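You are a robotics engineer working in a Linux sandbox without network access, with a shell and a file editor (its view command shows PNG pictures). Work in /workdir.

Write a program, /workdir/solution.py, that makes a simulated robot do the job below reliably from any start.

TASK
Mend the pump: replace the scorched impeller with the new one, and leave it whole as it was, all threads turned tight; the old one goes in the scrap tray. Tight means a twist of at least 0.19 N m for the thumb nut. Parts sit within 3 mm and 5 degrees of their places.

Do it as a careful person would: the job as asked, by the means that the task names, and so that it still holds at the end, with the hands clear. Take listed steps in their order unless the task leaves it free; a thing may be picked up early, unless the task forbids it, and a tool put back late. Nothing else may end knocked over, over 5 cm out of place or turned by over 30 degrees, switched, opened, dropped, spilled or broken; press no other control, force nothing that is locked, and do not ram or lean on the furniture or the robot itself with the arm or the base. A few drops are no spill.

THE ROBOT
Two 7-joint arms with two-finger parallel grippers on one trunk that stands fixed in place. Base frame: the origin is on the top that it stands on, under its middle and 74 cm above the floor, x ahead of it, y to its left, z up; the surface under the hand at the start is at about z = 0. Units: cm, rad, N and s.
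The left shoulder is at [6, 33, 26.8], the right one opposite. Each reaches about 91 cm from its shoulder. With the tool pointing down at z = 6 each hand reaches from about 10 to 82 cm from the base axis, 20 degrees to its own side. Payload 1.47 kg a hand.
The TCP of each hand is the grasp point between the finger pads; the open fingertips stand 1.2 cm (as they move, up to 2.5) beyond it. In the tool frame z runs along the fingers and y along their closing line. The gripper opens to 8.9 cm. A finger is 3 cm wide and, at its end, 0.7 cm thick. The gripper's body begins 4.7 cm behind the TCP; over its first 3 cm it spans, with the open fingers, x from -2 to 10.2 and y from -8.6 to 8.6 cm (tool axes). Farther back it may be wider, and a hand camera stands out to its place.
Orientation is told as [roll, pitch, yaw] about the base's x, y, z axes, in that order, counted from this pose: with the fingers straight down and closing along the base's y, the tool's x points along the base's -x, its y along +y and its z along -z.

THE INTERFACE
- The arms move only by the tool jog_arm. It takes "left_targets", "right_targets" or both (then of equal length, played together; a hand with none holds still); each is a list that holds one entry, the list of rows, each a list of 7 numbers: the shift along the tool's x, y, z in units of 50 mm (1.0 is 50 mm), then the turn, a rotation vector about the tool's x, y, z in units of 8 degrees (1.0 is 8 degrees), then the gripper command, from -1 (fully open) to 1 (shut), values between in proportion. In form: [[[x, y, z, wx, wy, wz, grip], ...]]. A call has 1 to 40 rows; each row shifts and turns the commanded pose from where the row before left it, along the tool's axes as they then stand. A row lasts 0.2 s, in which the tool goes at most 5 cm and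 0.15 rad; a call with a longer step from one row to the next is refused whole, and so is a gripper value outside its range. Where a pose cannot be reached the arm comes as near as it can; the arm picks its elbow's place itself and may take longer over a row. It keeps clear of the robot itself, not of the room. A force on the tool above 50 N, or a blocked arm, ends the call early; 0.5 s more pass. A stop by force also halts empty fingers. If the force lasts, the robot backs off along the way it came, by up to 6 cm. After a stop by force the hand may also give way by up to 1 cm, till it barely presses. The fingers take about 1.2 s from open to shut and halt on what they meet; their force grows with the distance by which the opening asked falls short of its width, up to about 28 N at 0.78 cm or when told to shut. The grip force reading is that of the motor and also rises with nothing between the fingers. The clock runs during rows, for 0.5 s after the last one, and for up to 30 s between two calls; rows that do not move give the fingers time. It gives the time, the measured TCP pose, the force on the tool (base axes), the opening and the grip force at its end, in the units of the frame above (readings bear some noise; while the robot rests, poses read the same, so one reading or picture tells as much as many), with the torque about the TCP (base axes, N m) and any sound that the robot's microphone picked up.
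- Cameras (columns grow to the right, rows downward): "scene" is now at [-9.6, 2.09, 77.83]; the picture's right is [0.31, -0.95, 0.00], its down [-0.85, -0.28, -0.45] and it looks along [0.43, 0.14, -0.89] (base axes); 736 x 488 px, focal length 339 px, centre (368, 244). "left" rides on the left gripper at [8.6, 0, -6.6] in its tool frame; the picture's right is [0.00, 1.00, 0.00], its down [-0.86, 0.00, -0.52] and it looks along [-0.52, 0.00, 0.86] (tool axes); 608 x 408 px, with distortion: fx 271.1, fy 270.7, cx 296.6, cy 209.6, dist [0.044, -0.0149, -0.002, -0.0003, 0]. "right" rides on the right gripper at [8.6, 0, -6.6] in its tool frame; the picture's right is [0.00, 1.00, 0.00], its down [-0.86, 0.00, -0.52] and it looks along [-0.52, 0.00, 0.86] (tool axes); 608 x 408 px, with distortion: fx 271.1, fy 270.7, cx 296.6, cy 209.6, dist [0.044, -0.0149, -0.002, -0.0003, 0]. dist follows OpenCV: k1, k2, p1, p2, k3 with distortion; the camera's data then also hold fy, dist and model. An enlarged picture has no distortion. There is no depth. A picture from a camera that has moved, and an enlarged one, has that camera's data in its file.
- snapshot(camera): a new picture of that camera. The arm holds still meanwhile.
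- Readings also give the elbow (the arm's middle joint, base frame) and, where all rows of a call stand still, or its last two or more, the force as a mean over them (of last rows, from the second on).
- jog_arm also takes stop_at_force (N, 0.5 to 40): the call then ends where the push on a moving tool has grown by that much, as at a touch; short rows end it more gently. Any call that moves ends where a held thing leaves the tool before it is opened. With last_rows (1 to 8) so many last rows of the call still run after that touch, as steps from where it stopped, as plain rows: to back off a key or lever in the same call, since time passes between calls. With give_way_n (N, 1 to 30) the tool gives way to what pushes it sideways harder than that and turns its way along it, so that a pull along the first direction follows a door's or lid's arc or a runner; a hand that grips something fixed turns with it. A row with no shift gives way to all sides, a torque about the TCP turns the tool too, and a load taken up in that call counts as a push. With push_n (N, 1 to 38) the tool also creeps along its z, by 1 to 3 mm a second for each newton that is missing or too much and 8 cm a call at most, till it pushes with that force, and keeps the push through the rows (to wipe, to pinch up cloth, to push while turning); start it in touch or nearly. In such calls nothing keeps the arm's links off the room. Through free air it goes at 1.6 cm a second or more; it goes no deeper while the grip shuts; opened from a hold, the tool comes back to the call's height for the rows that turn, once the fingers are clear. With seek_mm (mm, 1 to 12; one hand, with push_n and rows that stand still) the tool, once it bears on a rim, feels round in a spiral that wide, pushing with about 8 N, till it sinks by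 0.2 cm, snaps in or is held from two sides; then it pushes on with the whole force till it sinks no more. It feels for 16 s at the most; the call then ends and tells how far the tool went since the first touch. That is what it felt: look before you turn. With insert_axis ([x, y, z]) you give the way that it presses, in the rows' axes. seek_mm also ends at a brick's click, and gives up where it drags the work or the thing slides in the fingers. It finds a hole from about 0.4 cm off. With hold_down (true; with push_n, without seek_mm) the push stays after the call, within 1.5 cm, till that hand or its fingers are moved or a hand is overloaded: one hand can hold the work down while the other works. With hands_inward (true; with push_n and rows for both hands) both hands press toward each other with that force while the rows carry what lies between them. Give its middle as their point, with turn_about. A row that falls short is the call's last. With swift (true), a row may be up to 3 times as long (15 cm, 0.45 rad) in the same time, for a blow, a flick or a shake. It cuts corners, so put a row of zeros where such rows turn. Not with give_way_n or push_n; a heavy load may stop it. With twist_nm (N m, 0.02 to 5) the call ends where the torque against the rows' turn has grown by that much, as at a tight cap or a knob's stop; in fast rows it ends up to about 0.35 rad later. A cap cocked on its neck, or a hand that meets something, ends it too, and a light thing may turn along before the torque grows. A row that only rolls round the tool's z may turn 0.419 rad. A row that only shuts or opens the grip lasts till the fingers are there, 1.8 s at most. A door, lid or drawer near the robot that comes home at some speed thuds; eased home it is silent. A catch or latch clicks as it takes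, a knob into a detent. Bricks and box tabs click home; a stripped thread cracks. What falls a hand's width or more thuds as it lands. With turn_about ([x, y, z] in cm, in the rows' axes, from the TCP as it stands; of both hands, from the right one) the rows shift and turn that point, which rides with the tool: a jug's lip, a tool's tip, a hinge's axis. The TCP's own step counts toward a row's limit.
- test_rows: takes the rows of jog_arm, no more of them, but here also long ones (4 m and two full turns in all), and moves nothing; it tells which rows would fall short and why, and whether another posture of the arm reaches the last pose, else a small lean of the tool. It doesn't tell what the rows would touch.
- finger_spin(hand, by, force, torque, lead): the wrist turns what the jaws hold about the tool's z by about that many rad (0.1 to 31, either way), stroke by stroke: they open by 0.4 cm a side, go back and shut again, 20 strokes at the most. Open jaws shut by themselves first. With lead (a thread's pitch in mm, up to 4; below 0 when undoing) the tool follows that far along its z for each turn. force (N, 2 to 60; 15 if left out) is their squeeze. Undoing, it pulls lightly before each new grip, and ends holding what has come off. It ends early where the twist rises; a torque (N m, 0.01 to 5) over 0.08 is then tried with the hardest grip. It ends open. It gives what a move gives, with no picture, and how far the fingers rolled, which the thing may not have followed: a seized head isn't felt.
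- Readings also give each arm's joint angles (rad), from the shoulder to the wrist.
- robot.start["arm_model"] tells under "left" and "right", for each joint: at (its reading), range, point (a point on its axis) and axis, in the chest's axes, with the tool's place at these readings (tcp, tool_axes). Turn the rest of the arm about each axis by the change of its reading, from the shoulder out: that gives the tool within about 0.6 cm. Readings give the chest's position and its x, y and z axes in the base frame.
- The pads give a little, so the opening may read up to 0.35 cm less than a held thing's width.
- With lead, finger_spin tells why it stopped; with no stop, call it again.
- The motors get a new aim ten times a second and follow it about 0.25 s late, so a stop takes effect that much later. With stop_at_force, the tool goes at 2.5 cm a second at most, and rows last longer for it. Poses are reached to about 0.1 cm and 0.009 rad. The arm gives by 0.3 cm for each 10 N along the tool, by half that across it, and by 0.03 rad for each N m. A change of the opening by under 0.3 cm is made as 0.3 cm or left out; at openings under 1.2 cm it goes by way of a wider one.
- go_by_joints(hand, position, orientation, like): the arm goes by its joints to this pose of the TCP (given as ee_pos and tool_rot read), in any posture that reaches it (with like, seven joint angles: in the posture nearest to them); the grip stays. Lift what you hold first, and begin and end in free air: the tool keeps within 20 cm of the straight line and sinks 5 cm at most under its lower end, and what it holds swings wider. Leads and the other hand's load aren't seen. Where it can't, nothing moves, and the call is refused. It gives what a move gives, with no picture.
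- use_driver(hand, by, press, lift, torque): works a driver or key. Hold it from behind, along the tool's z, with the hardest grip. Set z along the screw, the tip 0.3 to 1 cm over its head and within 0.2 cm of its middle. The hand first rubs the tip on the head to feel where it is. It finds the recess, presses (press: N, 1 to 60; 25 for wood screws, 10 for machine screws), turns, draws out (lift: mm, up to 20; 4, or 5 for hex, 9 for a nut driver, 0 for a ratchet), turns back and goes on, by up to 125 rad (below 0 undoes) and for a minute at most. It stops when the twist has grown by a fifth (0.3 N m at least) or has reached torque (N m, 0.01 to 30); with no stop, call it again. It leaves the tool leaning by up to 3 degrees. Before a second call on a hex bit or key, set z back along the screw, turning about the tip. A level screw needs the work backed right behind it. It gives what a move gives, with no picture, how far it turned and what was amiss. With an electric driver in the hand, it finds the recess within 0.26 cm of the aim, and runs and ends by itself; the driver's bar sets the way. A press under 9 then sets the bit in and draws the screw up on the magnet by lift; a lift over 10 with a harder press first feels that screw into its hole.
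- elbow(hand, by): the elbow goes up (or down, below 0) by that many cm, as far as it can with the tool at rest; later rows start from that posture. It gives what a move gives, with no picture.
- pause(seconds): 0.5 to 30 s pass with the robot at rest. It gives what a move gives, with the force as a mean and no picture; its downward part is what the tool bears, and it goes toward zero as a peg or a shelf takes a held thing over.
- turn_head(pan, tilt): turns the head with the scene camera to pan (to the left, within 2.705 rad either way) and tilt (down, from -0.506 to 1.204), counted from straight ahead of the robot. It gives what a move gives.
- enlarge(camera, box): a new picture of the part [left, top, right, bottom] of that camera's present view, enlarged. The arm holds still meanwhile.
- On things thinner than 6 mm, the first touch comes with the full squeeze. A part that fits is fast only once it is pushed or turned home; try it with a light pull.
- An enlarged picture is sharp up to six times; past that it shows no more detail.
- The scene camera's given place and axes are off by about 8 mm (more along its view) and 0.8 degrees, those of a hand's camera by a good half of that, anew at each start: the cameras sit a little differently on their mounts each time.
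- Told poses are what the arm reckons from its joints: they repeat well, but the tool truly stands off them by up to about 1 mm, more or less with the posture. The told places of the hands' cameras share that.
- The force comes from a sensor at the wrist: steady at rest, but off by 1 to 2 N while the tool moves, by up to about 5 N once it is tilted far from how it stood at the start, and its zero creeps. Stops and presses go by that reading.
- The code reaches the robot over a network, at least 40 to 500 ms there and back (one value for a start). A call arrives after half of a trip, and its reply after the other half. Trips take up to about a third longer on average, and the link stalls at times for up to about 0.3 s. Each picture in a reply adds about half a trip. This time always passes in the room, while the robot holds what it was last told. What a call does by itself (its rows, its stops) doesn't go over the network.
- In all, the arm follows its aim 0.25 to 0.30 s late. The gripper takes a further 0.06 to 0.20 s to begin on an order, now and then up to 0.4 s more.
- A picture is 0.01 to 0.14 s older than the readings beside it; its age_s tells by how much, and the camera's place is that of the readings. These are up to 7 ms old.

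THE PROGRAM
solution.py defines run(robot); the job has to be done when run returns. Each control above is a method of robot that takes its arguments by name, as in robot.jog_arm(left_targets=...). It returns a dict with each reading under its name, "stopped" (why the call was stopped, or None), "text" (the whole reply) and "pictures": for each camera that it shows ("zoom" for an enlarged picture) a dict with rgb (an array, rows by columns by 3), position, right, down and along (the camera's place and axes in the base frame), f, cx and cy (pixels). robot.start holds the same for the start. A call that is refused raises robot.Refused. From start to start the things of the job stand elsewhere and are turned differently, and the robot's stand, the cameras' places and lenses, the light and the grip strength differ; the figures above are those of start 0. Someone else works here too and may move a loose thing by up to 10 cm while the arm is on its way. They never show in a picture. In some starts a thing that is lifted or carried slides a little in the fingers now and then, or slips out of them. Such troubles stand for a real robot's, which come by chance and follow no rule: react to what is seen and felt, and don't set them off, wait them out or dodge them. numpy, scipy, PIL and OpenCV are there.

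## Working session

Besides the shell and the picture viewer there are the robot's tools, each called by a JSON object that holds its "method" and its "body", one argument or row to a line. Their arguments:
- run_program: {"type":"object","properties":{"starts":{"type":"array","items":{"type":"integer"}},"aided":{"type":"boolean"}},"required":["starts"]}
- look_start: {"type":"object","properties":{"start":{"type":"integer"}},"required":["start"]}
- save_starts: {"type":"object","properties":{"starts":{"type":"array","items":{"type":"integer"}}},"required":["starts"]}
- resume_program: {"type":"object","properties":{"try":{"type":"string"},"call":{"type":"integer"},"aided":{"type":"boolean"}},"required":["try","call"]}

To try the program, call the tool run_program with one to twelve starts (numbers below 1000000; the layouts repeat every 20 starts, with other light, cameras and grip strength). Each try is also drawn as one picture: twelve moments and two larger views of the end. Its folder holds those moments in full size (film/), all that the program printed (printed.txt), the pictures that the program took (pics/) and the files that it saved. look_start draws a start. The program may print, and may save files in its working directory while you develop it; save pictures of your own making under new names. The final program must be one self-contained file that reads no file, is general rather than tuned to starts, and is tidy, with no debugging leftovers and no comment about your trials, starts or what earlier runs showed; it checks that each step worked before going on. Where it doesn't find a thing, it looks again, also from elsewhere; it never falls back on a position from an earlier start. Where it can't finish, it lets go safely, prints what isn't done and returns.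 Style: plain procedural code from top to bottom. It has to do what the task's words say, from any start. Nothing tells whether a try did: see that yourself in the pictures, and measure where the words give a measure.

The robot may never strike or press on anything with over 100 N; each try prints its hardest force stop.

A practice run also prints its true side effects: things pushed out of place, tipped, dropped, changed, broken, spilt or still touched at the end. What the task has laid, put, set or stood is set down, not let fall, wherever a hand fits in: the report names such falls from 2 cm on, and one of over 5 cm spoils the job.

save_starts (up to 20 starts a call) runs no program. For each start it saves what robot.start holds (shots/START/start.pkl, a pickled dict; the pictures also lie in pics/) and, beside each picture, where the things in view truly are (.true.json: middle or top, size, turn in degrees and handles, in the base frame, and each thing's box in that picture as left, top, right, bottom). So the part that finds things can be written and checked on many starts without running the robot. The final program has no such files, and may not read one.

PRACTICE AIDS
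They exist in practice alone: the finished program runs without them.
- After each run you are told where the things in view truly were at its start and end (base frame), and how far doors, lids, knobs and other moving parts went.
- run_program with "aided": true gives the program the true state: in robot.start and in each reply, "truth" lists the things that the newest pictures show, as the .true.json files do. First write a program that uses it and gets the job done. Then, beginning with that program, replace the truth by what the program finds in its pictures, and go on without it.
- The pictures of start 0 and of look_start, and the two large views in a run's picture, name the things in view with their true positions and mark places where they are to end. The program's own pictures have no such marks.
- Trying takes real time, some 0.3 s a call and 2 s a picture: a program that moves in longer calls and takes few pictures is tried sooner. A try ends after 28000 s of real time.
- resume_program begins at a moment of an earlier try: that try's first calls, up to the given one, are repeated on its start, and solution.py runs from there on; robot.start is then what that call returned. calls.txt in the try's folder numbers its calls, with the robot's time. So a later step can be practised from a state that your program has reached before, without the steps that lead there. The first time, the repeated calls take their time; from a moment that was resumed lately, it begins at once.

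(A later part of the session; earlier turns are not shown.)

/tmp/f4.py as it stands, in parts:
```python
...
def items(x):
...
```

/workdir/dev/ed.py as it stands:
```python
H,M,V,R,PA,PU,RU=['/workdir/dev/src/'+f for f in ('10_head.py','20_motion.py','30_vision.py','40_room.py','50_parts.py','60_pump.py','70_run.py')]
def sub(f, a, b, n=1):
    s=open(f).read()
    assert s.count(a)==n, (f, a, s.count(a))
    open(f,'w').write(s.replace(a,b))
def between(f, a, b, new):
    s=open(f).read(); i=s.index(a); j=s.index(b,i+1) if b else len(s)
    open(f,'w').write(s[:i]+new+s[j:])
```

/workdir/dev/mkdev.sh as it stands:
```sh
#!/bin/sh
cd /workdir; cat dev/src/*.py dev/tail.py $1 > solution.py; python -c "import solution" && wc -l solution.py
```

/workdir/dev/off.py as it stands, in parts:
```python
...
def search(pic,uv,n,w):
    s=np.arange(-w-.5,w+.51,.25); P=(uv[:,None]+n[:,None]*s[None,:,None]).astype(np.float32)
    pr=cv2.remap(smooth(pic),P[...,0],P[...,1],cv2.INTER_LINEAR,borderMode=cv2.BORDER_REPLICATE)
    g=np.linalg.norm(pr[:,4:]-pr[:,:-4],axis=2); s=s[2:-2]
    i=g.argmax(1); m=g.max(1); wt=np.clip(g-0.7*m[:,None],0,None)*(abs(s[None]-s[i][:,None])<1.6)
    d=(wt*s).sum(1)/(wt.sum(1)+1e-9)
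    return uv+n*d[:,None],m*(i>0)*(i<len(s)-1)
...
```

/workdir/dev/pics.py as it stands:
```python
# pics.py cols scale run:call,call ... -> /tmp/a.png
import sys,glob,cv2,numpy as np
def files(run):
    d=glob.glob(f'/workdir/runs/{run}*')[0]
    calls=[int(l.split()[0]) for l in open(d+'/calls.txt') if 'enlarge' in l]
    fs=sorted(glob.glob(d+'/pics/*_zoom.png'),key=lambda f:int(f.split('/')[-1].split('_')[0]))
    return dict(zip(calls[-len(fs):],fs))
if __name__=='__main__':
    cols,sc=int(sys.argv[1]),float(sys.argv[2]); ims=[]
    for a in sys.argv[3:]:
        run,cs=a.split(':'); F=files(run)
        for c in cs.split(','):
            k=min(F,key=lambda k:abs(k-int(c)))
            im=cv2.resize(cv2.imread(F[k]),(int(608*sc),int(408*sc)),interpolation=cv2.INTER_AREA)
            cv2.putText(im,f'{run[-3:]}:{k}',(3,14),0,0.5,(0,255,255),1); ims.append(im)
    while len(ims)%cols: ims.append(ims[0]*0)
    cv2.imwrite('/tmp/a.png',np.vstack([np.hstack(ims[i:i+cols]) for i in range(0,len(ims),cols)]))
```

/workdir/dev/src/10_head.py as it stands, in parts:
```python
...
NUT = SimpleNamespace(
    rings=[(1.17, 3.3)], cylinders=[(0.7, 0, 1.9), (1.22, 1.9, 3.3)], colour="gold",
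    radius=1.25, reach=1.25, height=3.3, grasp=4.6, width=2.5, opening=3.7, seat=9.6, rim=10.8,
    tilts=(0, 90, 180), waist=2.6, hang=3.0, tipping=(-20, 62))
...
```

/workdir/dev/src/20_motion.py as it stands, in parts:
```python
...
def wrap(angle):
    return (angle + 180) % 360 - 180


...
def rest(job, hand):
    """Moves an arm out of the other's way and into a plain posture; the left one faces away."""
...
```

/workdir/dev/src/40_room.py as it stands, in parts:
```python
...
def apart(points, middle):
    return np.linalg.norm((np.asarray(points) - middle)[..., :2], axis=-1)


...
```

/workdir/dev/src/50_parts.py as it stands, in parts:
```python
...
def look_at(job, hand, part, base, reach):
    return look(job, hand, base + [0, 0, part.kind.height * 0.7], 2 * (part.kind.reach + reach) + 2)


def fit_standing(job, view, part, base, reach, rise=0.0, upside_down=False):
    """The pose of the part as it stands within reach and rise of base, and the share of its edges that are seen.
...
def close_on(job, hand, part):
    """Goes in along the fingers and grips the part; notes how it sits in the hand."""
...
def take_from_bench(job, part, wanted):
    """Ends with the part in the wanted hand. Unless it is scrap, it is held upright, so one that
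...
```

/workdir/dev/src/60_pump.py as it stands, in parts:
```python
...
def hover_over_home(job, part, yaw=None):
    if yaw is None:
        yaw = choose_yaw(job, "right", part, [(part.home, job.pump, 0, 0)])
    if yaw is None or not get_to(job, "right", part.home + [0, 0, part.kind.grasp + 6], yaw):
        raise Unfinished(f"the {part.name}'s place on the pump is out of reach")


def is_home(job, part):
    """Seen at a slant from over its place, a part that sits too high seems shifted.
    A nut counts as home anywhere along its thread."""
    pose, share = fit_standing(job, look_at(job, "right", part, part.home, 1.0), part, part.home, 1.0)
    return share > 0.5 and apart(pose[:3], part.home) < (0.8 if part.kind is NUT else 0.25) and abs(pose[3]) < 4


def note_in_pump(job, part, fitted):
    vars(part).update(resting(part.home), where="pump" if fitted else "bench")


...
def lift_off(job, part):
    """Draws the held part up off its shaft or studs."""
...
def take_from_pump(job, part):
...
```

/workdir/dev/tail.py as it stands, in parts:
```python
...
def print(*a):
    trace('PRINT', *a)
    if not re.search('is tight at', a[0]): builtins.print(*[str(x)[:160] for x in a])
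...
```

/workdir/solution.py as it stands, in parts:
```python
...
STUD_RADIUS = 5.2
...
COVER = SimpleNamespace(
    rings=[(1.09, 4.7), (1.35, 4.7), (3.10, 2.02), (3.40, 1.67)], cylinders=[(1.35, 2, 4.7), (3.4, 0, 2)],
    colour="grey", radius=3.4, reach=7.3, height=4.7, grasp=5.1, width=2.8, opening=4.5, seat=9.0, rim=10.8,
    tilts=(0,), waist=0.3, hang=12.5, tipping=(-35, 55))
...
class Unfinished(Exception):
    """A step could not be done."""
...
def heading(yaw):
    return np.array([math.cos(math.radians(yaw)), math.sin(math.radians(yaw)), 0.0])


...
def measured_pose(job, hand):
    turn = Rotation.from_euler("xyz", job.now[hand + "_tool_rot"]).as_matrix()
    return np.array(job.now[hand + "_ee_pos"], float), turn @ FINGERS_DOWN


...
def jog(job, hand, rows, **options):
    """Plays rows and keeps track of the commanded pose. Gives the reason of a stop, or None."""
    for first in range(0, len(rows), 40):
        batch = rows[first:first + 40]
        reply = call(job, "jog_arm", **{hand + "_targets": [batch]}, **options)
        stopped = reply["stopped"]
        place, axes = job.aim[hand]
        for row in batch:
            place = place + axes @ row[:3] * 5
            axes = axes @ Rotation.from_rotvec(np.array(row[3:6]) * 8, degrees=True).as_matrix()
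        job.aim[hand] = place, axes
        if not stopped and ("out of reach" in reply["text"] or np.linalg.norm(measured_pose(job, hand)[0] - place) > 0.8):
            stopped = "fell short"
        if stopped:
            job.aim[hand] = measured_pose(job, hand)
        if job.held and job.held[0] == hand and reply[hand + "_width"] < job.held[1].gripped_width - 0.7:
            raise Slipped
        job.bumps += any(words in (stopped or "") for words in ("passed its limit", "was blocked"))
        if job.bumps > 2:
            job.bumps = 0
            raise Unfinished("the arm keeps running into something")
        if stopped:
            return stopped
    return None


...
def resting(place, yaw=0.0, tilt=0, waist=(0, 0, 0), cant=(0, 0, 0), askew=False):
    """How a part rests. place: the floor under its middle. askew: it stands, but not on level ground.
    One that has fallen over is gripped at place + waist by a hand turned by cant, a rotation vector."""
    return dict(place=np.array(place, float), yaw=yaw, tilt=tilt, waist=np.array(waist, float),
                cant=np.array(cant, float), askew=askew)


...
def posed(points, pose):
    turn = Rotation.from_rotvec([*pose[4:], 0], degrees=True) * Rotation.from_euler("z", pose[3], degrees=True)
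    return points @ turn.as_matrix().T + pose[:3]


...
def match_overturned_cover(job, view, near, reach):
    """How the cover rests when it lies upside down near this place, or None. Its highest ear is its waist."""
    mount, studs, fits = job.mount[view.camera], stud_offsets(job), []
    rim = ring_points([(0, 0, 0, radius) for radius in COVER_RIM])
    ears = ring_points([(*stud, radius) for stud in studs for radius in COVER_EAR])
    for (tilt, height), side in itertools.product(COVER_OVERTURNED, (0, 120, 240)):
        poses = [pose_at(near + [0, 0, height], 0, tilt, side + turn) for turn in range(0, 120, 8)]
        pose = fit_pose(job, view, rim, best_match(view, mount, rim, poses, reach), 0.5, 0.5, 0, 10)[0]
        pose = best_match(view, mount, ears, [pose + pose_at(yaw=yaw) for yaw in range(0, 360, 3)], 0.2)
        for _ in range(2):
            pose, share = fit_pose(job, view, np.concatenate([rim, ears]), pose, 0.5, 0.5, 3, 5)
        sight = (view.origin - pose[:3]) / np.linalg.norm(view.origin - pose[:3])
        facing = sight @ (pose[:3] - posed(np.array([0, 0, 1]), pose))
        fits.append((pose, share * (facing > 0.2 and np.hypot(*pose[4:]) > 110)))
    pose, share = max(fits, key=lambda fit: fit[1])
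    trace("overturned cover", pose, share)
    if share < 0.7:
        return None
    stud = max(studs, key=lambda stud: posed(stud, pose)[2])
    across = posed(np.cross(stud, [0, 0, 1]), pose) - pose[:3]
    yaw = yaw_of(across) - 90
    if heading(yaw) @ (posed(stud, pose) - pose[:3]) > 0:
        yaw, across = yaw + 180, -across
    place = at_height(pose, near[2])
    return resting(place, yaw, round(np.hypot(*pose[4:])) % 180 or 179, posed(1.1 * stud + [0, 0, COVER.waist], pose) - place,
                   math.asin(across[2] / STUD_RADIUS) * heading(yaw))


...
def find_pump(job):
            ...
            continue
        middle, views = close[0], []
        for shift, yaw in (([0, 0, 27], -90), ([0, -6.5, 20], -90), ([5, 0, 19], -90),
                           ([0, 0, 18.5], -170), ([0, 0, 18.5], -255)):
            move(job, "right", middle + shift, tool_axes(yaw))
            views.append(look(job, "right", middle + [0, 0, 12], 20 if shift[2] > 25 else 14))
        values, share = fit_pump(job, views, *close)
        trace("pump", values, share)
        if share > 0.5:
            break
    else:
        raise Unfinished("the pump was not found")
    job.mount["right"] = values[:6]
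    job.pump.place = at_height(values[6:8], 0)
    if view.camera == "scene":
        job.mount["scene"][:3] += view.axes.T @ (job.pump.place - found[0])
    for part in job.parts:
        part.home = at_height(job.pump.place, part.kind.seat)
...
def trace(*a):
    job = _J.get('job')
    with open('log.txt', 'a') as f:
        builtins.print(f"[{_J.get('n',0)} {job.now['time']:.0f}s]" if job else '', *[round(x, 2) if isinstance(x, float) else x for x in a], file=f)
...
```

View /tmp/a.png

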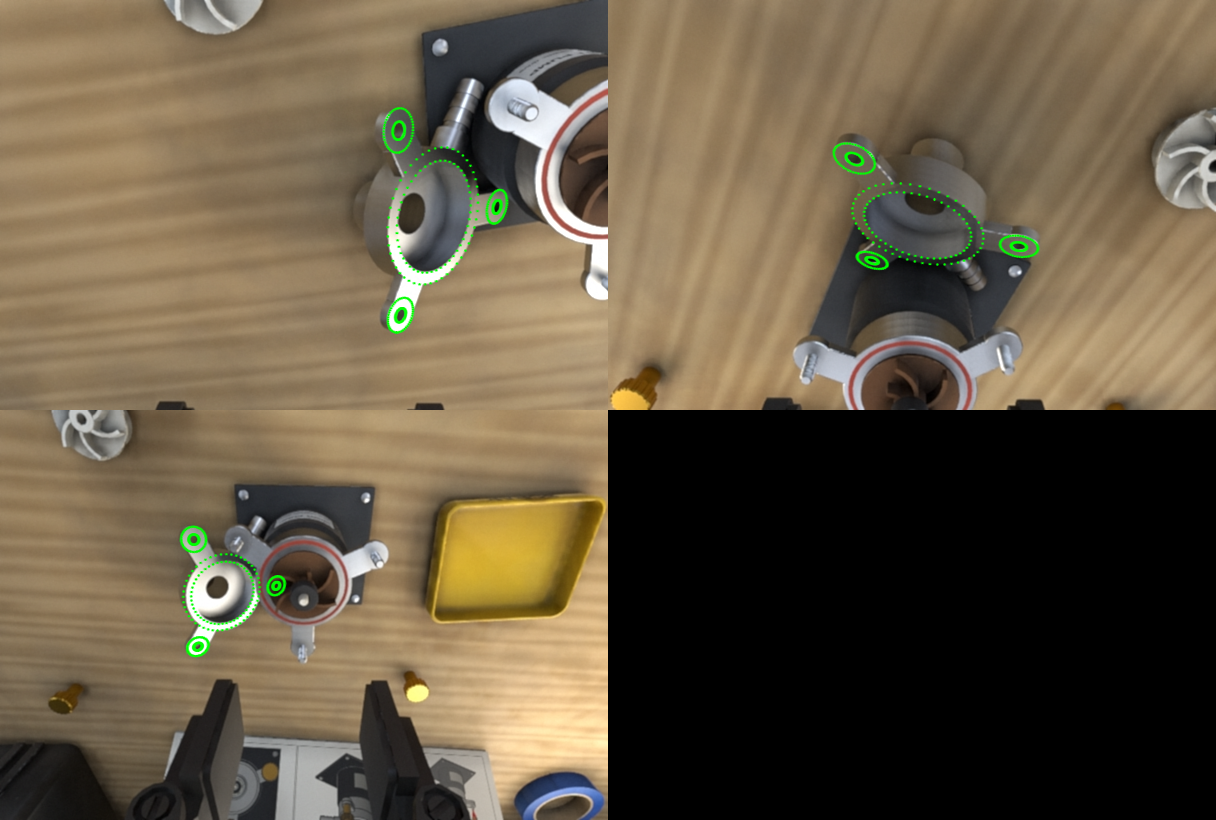

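```bash
cd /workdir; cat > /tmp/s.py <<'E'
import glob,re,numpy as np,collections
home=collections.defaultdict(list); ov=[]; ra=[]; hold=collections.defaultdict(list); pump=[]
for f in sorted(glob.glob('/workdir/runs/*/log.txt')):
    if int(f.split('/')[-2][:3])<39: continue
    L=open(f).read().split('\n')
    for i,l in enumerate(L):
        m=re.search(r'sight (.*?) +(down )?\[(.*?)\] (\S+) (\S+)',l)
        if m:
            p=np.array(m.group(3).split(),float); n=m.group(1).split()[-1]
            if p[2]>5 and (abs(p[2]-9)<.005 or abs(p[2]-10.28)<.005 or abs(p[2]-6.55)<.005): home[n].append((float(m.group(4)),p[3],f.split('/')[-2]))
        m=re.search(r'overturned cover \[.*\] (\S+)',l)
        if m: ov.append(float(m.group(1)))
        m=re.search(r'hold (.*?) \[(.*?)\] (\S+) (\S+)',l)
        if m: hold[m.group(1).split()[-1]].append((float(m.group(4)),float(m.group(3))))
        m=re.search(r'\] pump \[(.*?)\] (\S+)',l)
        if m: pump.append(float(m.group(2)))
for n,v in home.items():
    s=np.array([x[0] for x in v]); print(n,len(s),np.percentile(s,[0,2,5,10,50]).round(2),[x for x in v if abs(x[1])>2 or x[0]<0.56][:12])
print('ov',np.histogram(ov,np.arange(0.3,1.01,0.05))[0])
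for n,v in hold.items():
    v=np.array(v); print('hold',n,len(v),np.percentile(v[:,0],[0,2,5,10,50]).round(2),np.abs(v[:,1]).max())
print('pump',np.percentile(pump,[0,5,50]))
E
python /tmp/s.py
```

```text
cover 170 [0.3  0.37 0.62 0.65 0.71] [(0.87, np.float64(15.34), '039_start304'), (0.87, np.float64(15.33), '039_start304'), (0.85, np.float64(-13.16), '039_start509'), (0.81, np.float64(-13.17), '039_start509'), (0.89, np.float64(-16.98), '039_start509'), (0.69, np.float64(-117.71), '043_start403'), (0.73, np.float64(-121.46), '044_start606'), (0.36, np.float64(-141.86), '046_start616'), (0.3, np.float64(-166.27), '047_start707'), (0.38, np.float64(69.23), '050_start721'), (0.32, np.float64(0.74), '050_start736'), (0.71, np.float64(-120.53), '054_start744')]
bush 159 [0.39 0.46 0.52 0.59 0.73] [(0.53, np.float64(0.0), '040_start405'), (0.52, np.float64(-0.0), '046_start612'), (0.52, np.float64(-0.0), '046_start614'), (0.48, np.float64(0.0), '048_start713'), (0.51, np.float64(0.0), '048_start716'), (0.43, np.float64(0.0), '048_start719'), (0.39, np.float64(0.0), '050_start721'), (0.54, np.float64(0.0), '050_start729'), (0.48, np.float64(0.0), '054_start746'), (0.4, np.float64(-0.0), '054_start748'), (0.53, np.float64(0.0), '054_start751'), (0.46, np.float64(0.0), '054_start756')]
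impeller 173 [0.36 0.37 0.39 0.46 0.72] [(0.43, np.float64(0.0), '039_start500'), (0.39, np.float64(0.0), '040_start401'), (0.37, np.float64(-0.0), '040_start401'), (0.37, np.float64(0.0), '040_start401'), (0.5, np.float64(0.0), '040_start405'), (0.46, np.float64(0.0), '046_start612'), (0.38, np.float64(0.0), '046_start613'), (0.39, np.float64(0.0), '046_start616'), (0.38, np.float64(0.0), '046_start618'), (0.43, np.float64(0.0), '046_start618'), (0.37, np.float64(-0.0), '048_start713'), (0.38, np.float64(0.0), '048_start717')]
ov [37 32 31 20  1  2  0  0  0  2  6  4  0  0]
hold impeller 64 [0.78 0.8  0.81 0.81 0.86] 0.0
hold bush 62 [0.59 0.63 0.65 0.67 0.78] 0.0
hold cover 67 [0.37 0.38 0.45 0.62 0.72] 3.11
hold nut 179 [0.44 0.66 0.71 0.75 0.85] 0.0
pump [0.56 0.71 0.74]
```

```bash
cd /workdir; cat > /tmp/s.py <<'E'
import glob,re,numpy as np,collections
for f in sorted(glob.glob('/workdir/runs/*/log.txt')):
    r=f.split('/')[-2]
    if int(r[:3])<39: continue
    L=open(f).read().split('\n'); pump=None
    for i,l in enumerate(L):
        m=re.search(r'\] pump \[(.*?)\] (\S+)',l)
        if m:
            pump=np.array(m.group(1).split(),float)[6:8]
            if float(m.group(2))<0.66: print(r,'pump',m.group(2))
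        m=re.search(r'\[(\d+) .*sight (.*?) +(down )?\[(.*?)\] (\S+) (\S+)',l)
        if m:
            p=np.array(m.group(4).split(),float); n=m.group(2).split()[-1]
            slip='slipped' in L[i-1]
            if p[2]>5 and (abs(p[2]-9)<.005 or abs(p[2]-10.28)<.005 or abs(p[2]-6.55)<.005) and not slip and pump is not None:
                d=np.linalg.norm(p[:2]-pump)
                if float(m.group(5))<0.6 or d>0.17: print(r,m.group(1),m.group(2),m.group(5),m.group(6),round(d,2),'|',L[i-1][10:40])
        m=re.search(r'\[(\d+) .*hold (.*?) \[(.*?)\] (\S+) (\S+)',l)
        if m and float(m.group(5))<0.6: print(r,m.group(1),'hold',m.group(2),m.group(3),m.group(4),m.group(5))
E
python /tmp/s.py
```

```text
039_start304 510 hold cover -0.05  0.06 -0.05 0.79 0.55
039_start304 516 hold cover -0.11 -0.03 -0.04 0.67 0.43
039_start304 524 cover 0.87 0.47 0.2 |  seek 0.5 [0.12 0.05 0.28] [-0
039_start304 527 cover 0.87 0.53 0.21 |  sight cover  [23.68 23.14  9.
039_start504 502 hold second thumb nut  0.   -0.02  1.22 0.0 0.44
039_start509 391 hold cover  0.01 -0.01 -0.05 0.22 0.4
039_start509 397 hold cover -0.01  0.07  0.15 -0.4 0.37
039_start509 402 hold cover -0.06  0.06  0.12 -0.08 0.37
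040_start401 412 thrust bush 0.59 0.78 0.11 |  ===== 5 take off the thrust b
046_start612 787 thrust bush 0.58 0.58 0.08 | ] down thrust bush (0, 0) [-0.
046_start615 629 hold cover -0.05  0.01  0.42 -3.11 0.49
046_start615 1009 hold third thumb nut 0.01 0.07 0.34 0.0 0.44
046_start621 pump 0.56
047_start704 358 thrust bush 0.67 0.68 0.18 |  ===== 5 take off the thrust b
047_start705 378 hold thrust bush -0.11  0.06  0.11 -0.0 0.59
048_start714 280 old impeller 0.58 0.92 0.03 |  ===== 6 lay the old impeller 
050_start725 560 thrust bush 0.57 0.58 0.07 |  down thrust bush (0, 0) [-0.0
050_start726 717 thrust bush 0.59 0.58 0.02 | ] seek 0.5 [-0.08  0.05 -0.13]
050_start731 367 old impeller 0.4 0.06 0.56 |  TEXT heard: thud
054_start745 584 thrust bush 0.57 0.65 0.09 |  down thrust bush (0, 0) [ 0. 
```

```bash
cd /workdir; sed -i 's/ and not slip and pump/ and slip and pump/; s/if float(m.group(5))<0.6 or d>0.17:/if True:/; s/,.|.,L\[i-1\]\[10:40\])/,next((x for x in L[i:] if "FOUND" in x),"")[-32:])/; /hold/d; /0.66/d' /tmp/s.py; python /tmp/s.py | cut -c1-110; grep -n "hold cover" -B1 -A3 runs/039_start509/log.txt | cut -c1-120 | head -30; python dev/pics.py 3 0.66 039_start509:391,397 039_start304:516 046_start615:629 046_start621:12,14
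```

```text
039_start304 290 old impeller 0.75 0.9 0.05 eller pump [23.58 22.97  6.55] 0
039_start500 283 new impeller 0.43 0.47 0.57 ler bench [24.72 17.85  0.  ] 73
039_start509 424 cover 0.89 0.74 0.22 over bench [28.69  8.33  8.72] 0
039_start513 230 cover 0.69 0.53 0.06 cover pump [18.53  8.05  9.  ] 0
040_start401 575 new impeller 0.39 0.51 0.64 ller bench [15.11 11.08  0.  ] 0
040_start401 596 new impeller 0.37 0.51 0.66 ller bench [15.14 10.6   0.  ] 0
040_start401 617 new impeller 0.37 0.51 0.64 ller bench [15.32 11.39  0.  ] 0
040_start403 276 thrust bush 0.81 0.64 0.07  bush pump [28.52  8.07 10.28] 0
040_start405 597 new impeller 0.5 0.44 0.55 ler bench [26.87  8.93  0.  ] 73
040_start405 801 thrust bush 0.53 0.06 0.34 ush bench [23.47  8.67  0.  ] 90
043_start406 414 old impeller 0.74 0.9 0.02 eller pump [23.48  2.94  6.55] 0
043_start409 324 old impeller 0.61 0.93 0.09 eller pump [28.45  7.97  6.55] 0
044_start600 290 old impeller 0.76 0.93 0.03 eller pump [18.51  2.95  6.55] 0
044_start600 304 old impeller 0.73 0.93 0.03 eller pump [18.51  2.95  6.55] 0
046_start612 651 new impeller 0.46 0.47 0.61 ler bench [30.75 -8.23  0.  ] 73
046_start612 754 thrust bush 0.52 0.14 0.09 bush bench [26.53 -0.89  0.  ] 0
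046_start613 402 new impeller 0.38 0.49 0.58 ler bench [36.72 10.31  0.  ] 73
046_start614 349 thrust bush 0.52 0.0 0.46 ush bench [28.12  7.03 10.1 ] 90
046_start616 318 old impeller 0.39 0.06 0.57 ler bench [21.03 13.59  0.  ] 73
046_start616 446 cover 0.36 0.79 0.84 over bench [35.6  -2.27  0.  ] 0
046_start618 258 thrust bush 0.81 0.62 0.03  bush pump [28.45 18.02 10.28] 0
046_start618 302 old impeller 0.38 0.08 0.64 ller bench [ 6.56 22.72  0.  ] 0
046_start618 431 new impeller 0.43 0.44 0.56 ler bench [22.88 45.18  0.  ] 73
047_start707 368 cover 0.3 0.75 0.94 r bench [ 22.01 -10.92   0.  ] 0
048_start712 286 old impeller 0.67 0.93 0.1 eller pump [28.45 18.1   6.55] 0
048_start713 316 thrust bush 0.48 0.0 0.12 ush bench [17.39 20.9   0.  ] 90
048_start713 349 old impeller 0.37 0.07 0.59 ler bench [20.83 30.41  0.  ] 73
048_start714 242 cover 0.62 0.6 0.13 cover pump [28.45  2.98  9.  ] 0
048_start716 259 thrust bush 0.51 0.0 0.13 
048_start717 374 new impeller 0.38 0.49 0.62 er bench [43.17  2.34  0.  ] 180
048_start718 285 old impeller 0.41 0.1 0.69 ler bench [30.08 -7.2   0.  ] 73
048_start719 336 cover 0.77 0.61 0.08 cover pump [28.61 17.94  9.  ] 0
048_start719 391 old impeller 0.38 0.07 0.61 bench [ 43.26 -10.17   0.  ] 180
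048_start719 565 thrust bush 0.43 0.0 0.41 bush bench [27.94  8.16 -0.  ] 0
050_start720 375 thrust bush 0.59 1.0 0.7 ush bench [15.74  8.31  0.  ] 90
050_start721 335 new impeller 0.44 0.49 0.62 peller bench [8.37 3.98 0.  ] 73
050_start721 457 thrust bush 0.39 0.0 0.54 ush bench [38.83  9.39  0.  ] 90
050_start721 542 cover 0.38 0.76 0.91 over bench [25.82 -3.8   1.03] 0
050_start727 333 old impeller 0.8 0.93 0.01 eller pump [18.46  2.96  6.55] 0
050_start729 431 old impeller 0.44 0.03 0.5 ler bench [40.33 35.6   0.  ] 73
050_start729 579 thrust bush 0.54 0.0 0.43  bench [ 31.24 -29.92   0.  ] 90
050_start731 533 new impeller 0.36 0.49 0.58 ler bench [32.92  6.88  0.  ] 73
050_start736 269 cover 0.32 0.82 0.66 over bench [30.72  3.72  8.83] 0
054_start744 379 cover 0.71 0.54 0.1 cover pump [23.5  23.01  9.  ] 0
054_start746 380 thrust bush 0.48 0.03 0.41 h bench [ 33.53 -16.12  -0.  ] 0
054_start747 366 old impeller 0.71 0.92 0.04 eller pump [18.46  2.99  6.55] 0
054_start747 407 new impeller 0.4 0.43 0.52 bench [  7.59 -16.14   0.  ] 180
054_start748 306 thrust bush 0.4 0.0 0.12 bush bench [28.39  5.64 -0.  ] 0
054_start748 450 cover 0.36 0.74 0.87 over bench [22.37 -0.29  0.43] 0
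054_start751 318 old impeller 0.71 0.89 0.04 eller pump [18.49  7.92  6.55] 0
054_start751 416 new impeller 0.46 0.51 0.69 ller bench [27.03  4.65  0.  ] 0
054_start751 472 thrust bush 0.53 0.0 0.44 bush bench [30.24 -4.22 -0.  ] 0
054_start756 443 thrust bush 0.46 0.0 0.42 ush bench [21.72 -7.77  0.  ] 90
123-[382 725s] grip cover None 2.9
124:[386 731s] hold cover [-0.03  0.03 -0.01] 2.41 0.63
125-[388 737s] down cover (0, 0) [-0.04  0.01  1.84] [-0.2 -0.3 -2.5]
126-[389 746s] seek 0.5 [-0.13  0.05  1.06] [-0.6  0.9 -2.1]
127:[391 748s] hold cover [ 0.01 -0.01 -0.05] 0.22 0.4
128-[394 754s] down cover (0.25, 0) [-0.23 -0.12  1.7 ] [-0.1 -0.2 -2.3]
129-[395 762s] seek 0.5 [-0.05  0.12  0.74] [-0.9 -0.3 -2.2]
130:[397 764s] hold cover [-0.01  0.07  0.15] -0.4 0.37
131-[399 769s] down cover (-0.25, 0) [0.27 0.15 1.54] [ 0.4  0.2 -2.9]
132-[400 775s] seek 0.5 [-0.18  0.21  0.85] [-0.5  0.7 -3.6]
133:[402 777s] hold cover [-0.06  0.06  0.12] -0.08 0.37
134-[405 783s] down cover (0, 0.25) [-0.08  0.14  1.83] [ 0.1 -0.2 -3.1]
135-[406 790s] seek 0.5 [ 0.04 -0.04 -0.25] [ 0.   0.1 -2.1]
136-[410 794s] sight cover  [ 28.55   8.09   9.   -13.16] 0.85 0.53
--
168-[468 903s] grip cover None 2.87
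169:[472 910s] hold cover [-0.03 -0.01  0.12] 0.62 0.65
170-[475 920s] down cover (0, 0) [ 0.03 -0.01 -0.13] [ 0.1 -0.2 -2.6]
171-[479 924s] sight cover  [28.61  8.13  9.    0.75] 0.71 0.46
172-[479 924s] ===== 10 run the first thumb nut down tests 93
```

View /tmp/a.png

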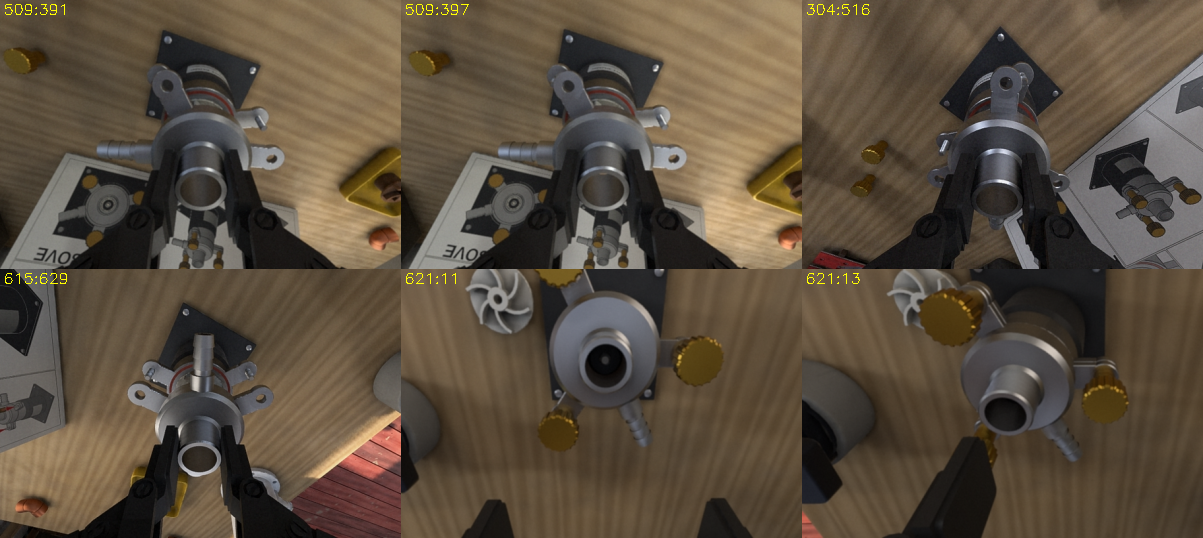

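```bash
cd /workdir/dev; cp -r src src_v54; cat > /tmp/e.py <<'E'
from ed import *
between(PU,'def is_home','def note_in_pump','''def is_home(job, part):
    """Seen at a slant from over its place, a part that sits too high seems shifted. A nut counts as home
    anywhere along its thread. The cover's ears look alike, but only one way round lets it sink home."""
    pose, share = fit_standing(job, look_at(job, "right", part, part.home, 1.0), part, part.home, 1.0)
    centred = apart(pose[:3], part.home) < (0.8 if part.kind is NUT else 0.25)
    return share > 0.45 and centred and abs(wrap(3 * pose[3]) / 3) < 4


''')
between(PU,'def take_from_pump','def remove','''def take_from_pump(job, part):
    """A part that isn't felt in its place is looked for like a loose one."""
    rest(job, "left")
    job.opening["right"] = part.kind.opening
    for _ in range(2):
        hover_over_home(job, part)
        if close_on(job, "right", part):
            lift_off(job, part)
            return
    note_in_pump(job, part, False)
    take_from_bench(job, part, "right")


''')
E
PYTHONPATH=. python /tmp/e.py; cat ed.py; grep -n "lift_off" src/*.py; awk 'length>120 {print FILENAME": "FNR": "length}' src/*.py
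```

```text
H,M,V,R,PA,PU,RU=['/workdir/dev/src/'+f for f in ('10_head.py','20_motion.py','30_vision.py','40_room.py','50_parts.py','60_pump.py','70_run.py')]
def sub(f, a, b, n=1):
    s=open(f).read()
    assert s.count(a)==n, (f, a, s.count(a))
    open(f,'w').write(s.replace(a,b))
def between(f, a, b, new):
    s=open(f).read(); i=s.index(a); j=s.index(b,i+1) if b else len(s)
    open(f,'w').write(s[:i]+new+s[j:])
src/60_pump.py:79:def lift_off(job, part):
src/60_pump.py:106:            lift_off(job, part)
src/60_pump.py:180:        if not lift_off(job, part):
src/60_pump.py:288:        if not is_on_thread(job, unloaded) and lift_off(job, nut):
src/20_motion.py: 91: 122
src/30_vision.py: 354: 126
src/60_pump.py: 170: 130
src/60_pump.py: 175: 122
```

```bash
cd /workdir/dev; cat > /tmp/e.py <<'E'
from ed import *
sub(PU,'''            lift_off(job, part)
            return
''','''            if not lift_off(job, part):
                raise Unfinished(f"the {part.name} is stuck in the pump")
            return
''')
sub(PU,"if share > 0.5:\n            break","if share > 0.45:\n            break")
sub(M,'''        if not stopped and ("out of reach" in reply["text"] or np.linalg.norm(measured_pose(job, hand)[0] - place) > 0.8):
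''','''        lag = np.linalg.norm(measured_pose(job, hand)[0] - place)
        if not stopped and ("out of reach" in reply["text"] or lag > 0.8):
''')
sub(V,'''    return resting(place, yaw, round(np.hypot(*pose[4:])) % 180 or 179, posed(1.1 * stud + [0, 0, COVER.waist], pose) - place,
                   math.asin(across[2] / STUD_RADIUS) * heading(yaw))
''','''    waist = posed(1.1 * stud + [0, 0, COVER.waist], pose) - place
    cant = math.asin(across[2] / STUD_RADIUS) * heading(yaw)
    return resting(place, yaw, round(np.hypot(*pose[4:])) % 180 or 179, waist, cant)
''')
E
PYTHONPATH=. python /tmp/e.py
cat > final.sh <<'E'
#!/bin/sh
# builds the final solution.py
cd /workdir
cat dev/src/*.py | grep -v '^ *trace(' > solution.py
python - <<'P'
import ast,re
s=open('/workdir/solution.py').read(); t=ast.parse(s)
assert 'trace' not in s
loads={n.id for n in ast.walk(t) if isinstance(n,ast.Name) and isinstance(n.ctx,ast.Load)}
for n in t.body:
    names=[]
    if isinstance(n,(ast.FunctionDef,ast.ClassDef)): names=[n.name]
    elif isinstance(n,ast.Assign): names=[x.id for tg in n.targets for x in ast.walk(tg) if isinstance(x,ast.Name)]
    elif isinstance(n,(ast.Import,ast.ImportFrom)): names=[(a.asname or a.name) for a in n.names]
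    for x in names:
        if x not in loads and x!='run': print('unused',x)
for f in ast.walk(t):
    if isinstance(f,ast.FunctionDef):
        L={n.id for n in ast.walk(f) if isinstance(n,ast.Name) and isinstance(n.ctx,ast.Load)}
        S={n.id for n in ast.walk(f) if isinstance(n,ast.Name) and isinstance(n.ctx,ast.Store)}|{a.arg for a in f.args.args}
        if S-L-{'_'}: print('unused in',f.name,S-L-{'_'})
for i,l in enumerate(s.split('\n'),1):
    if len(l)>120: print('long',i,len(l))
exec(compile(s,'s','exec'),{})
print(len(s.split('\n')),'lines')
P
E
chmod +x final.sh; ./final.sh; ./mkdev.sh
```

```text
unused in note_in_pump {'job'}
1676 lines
1775 solution.py
```

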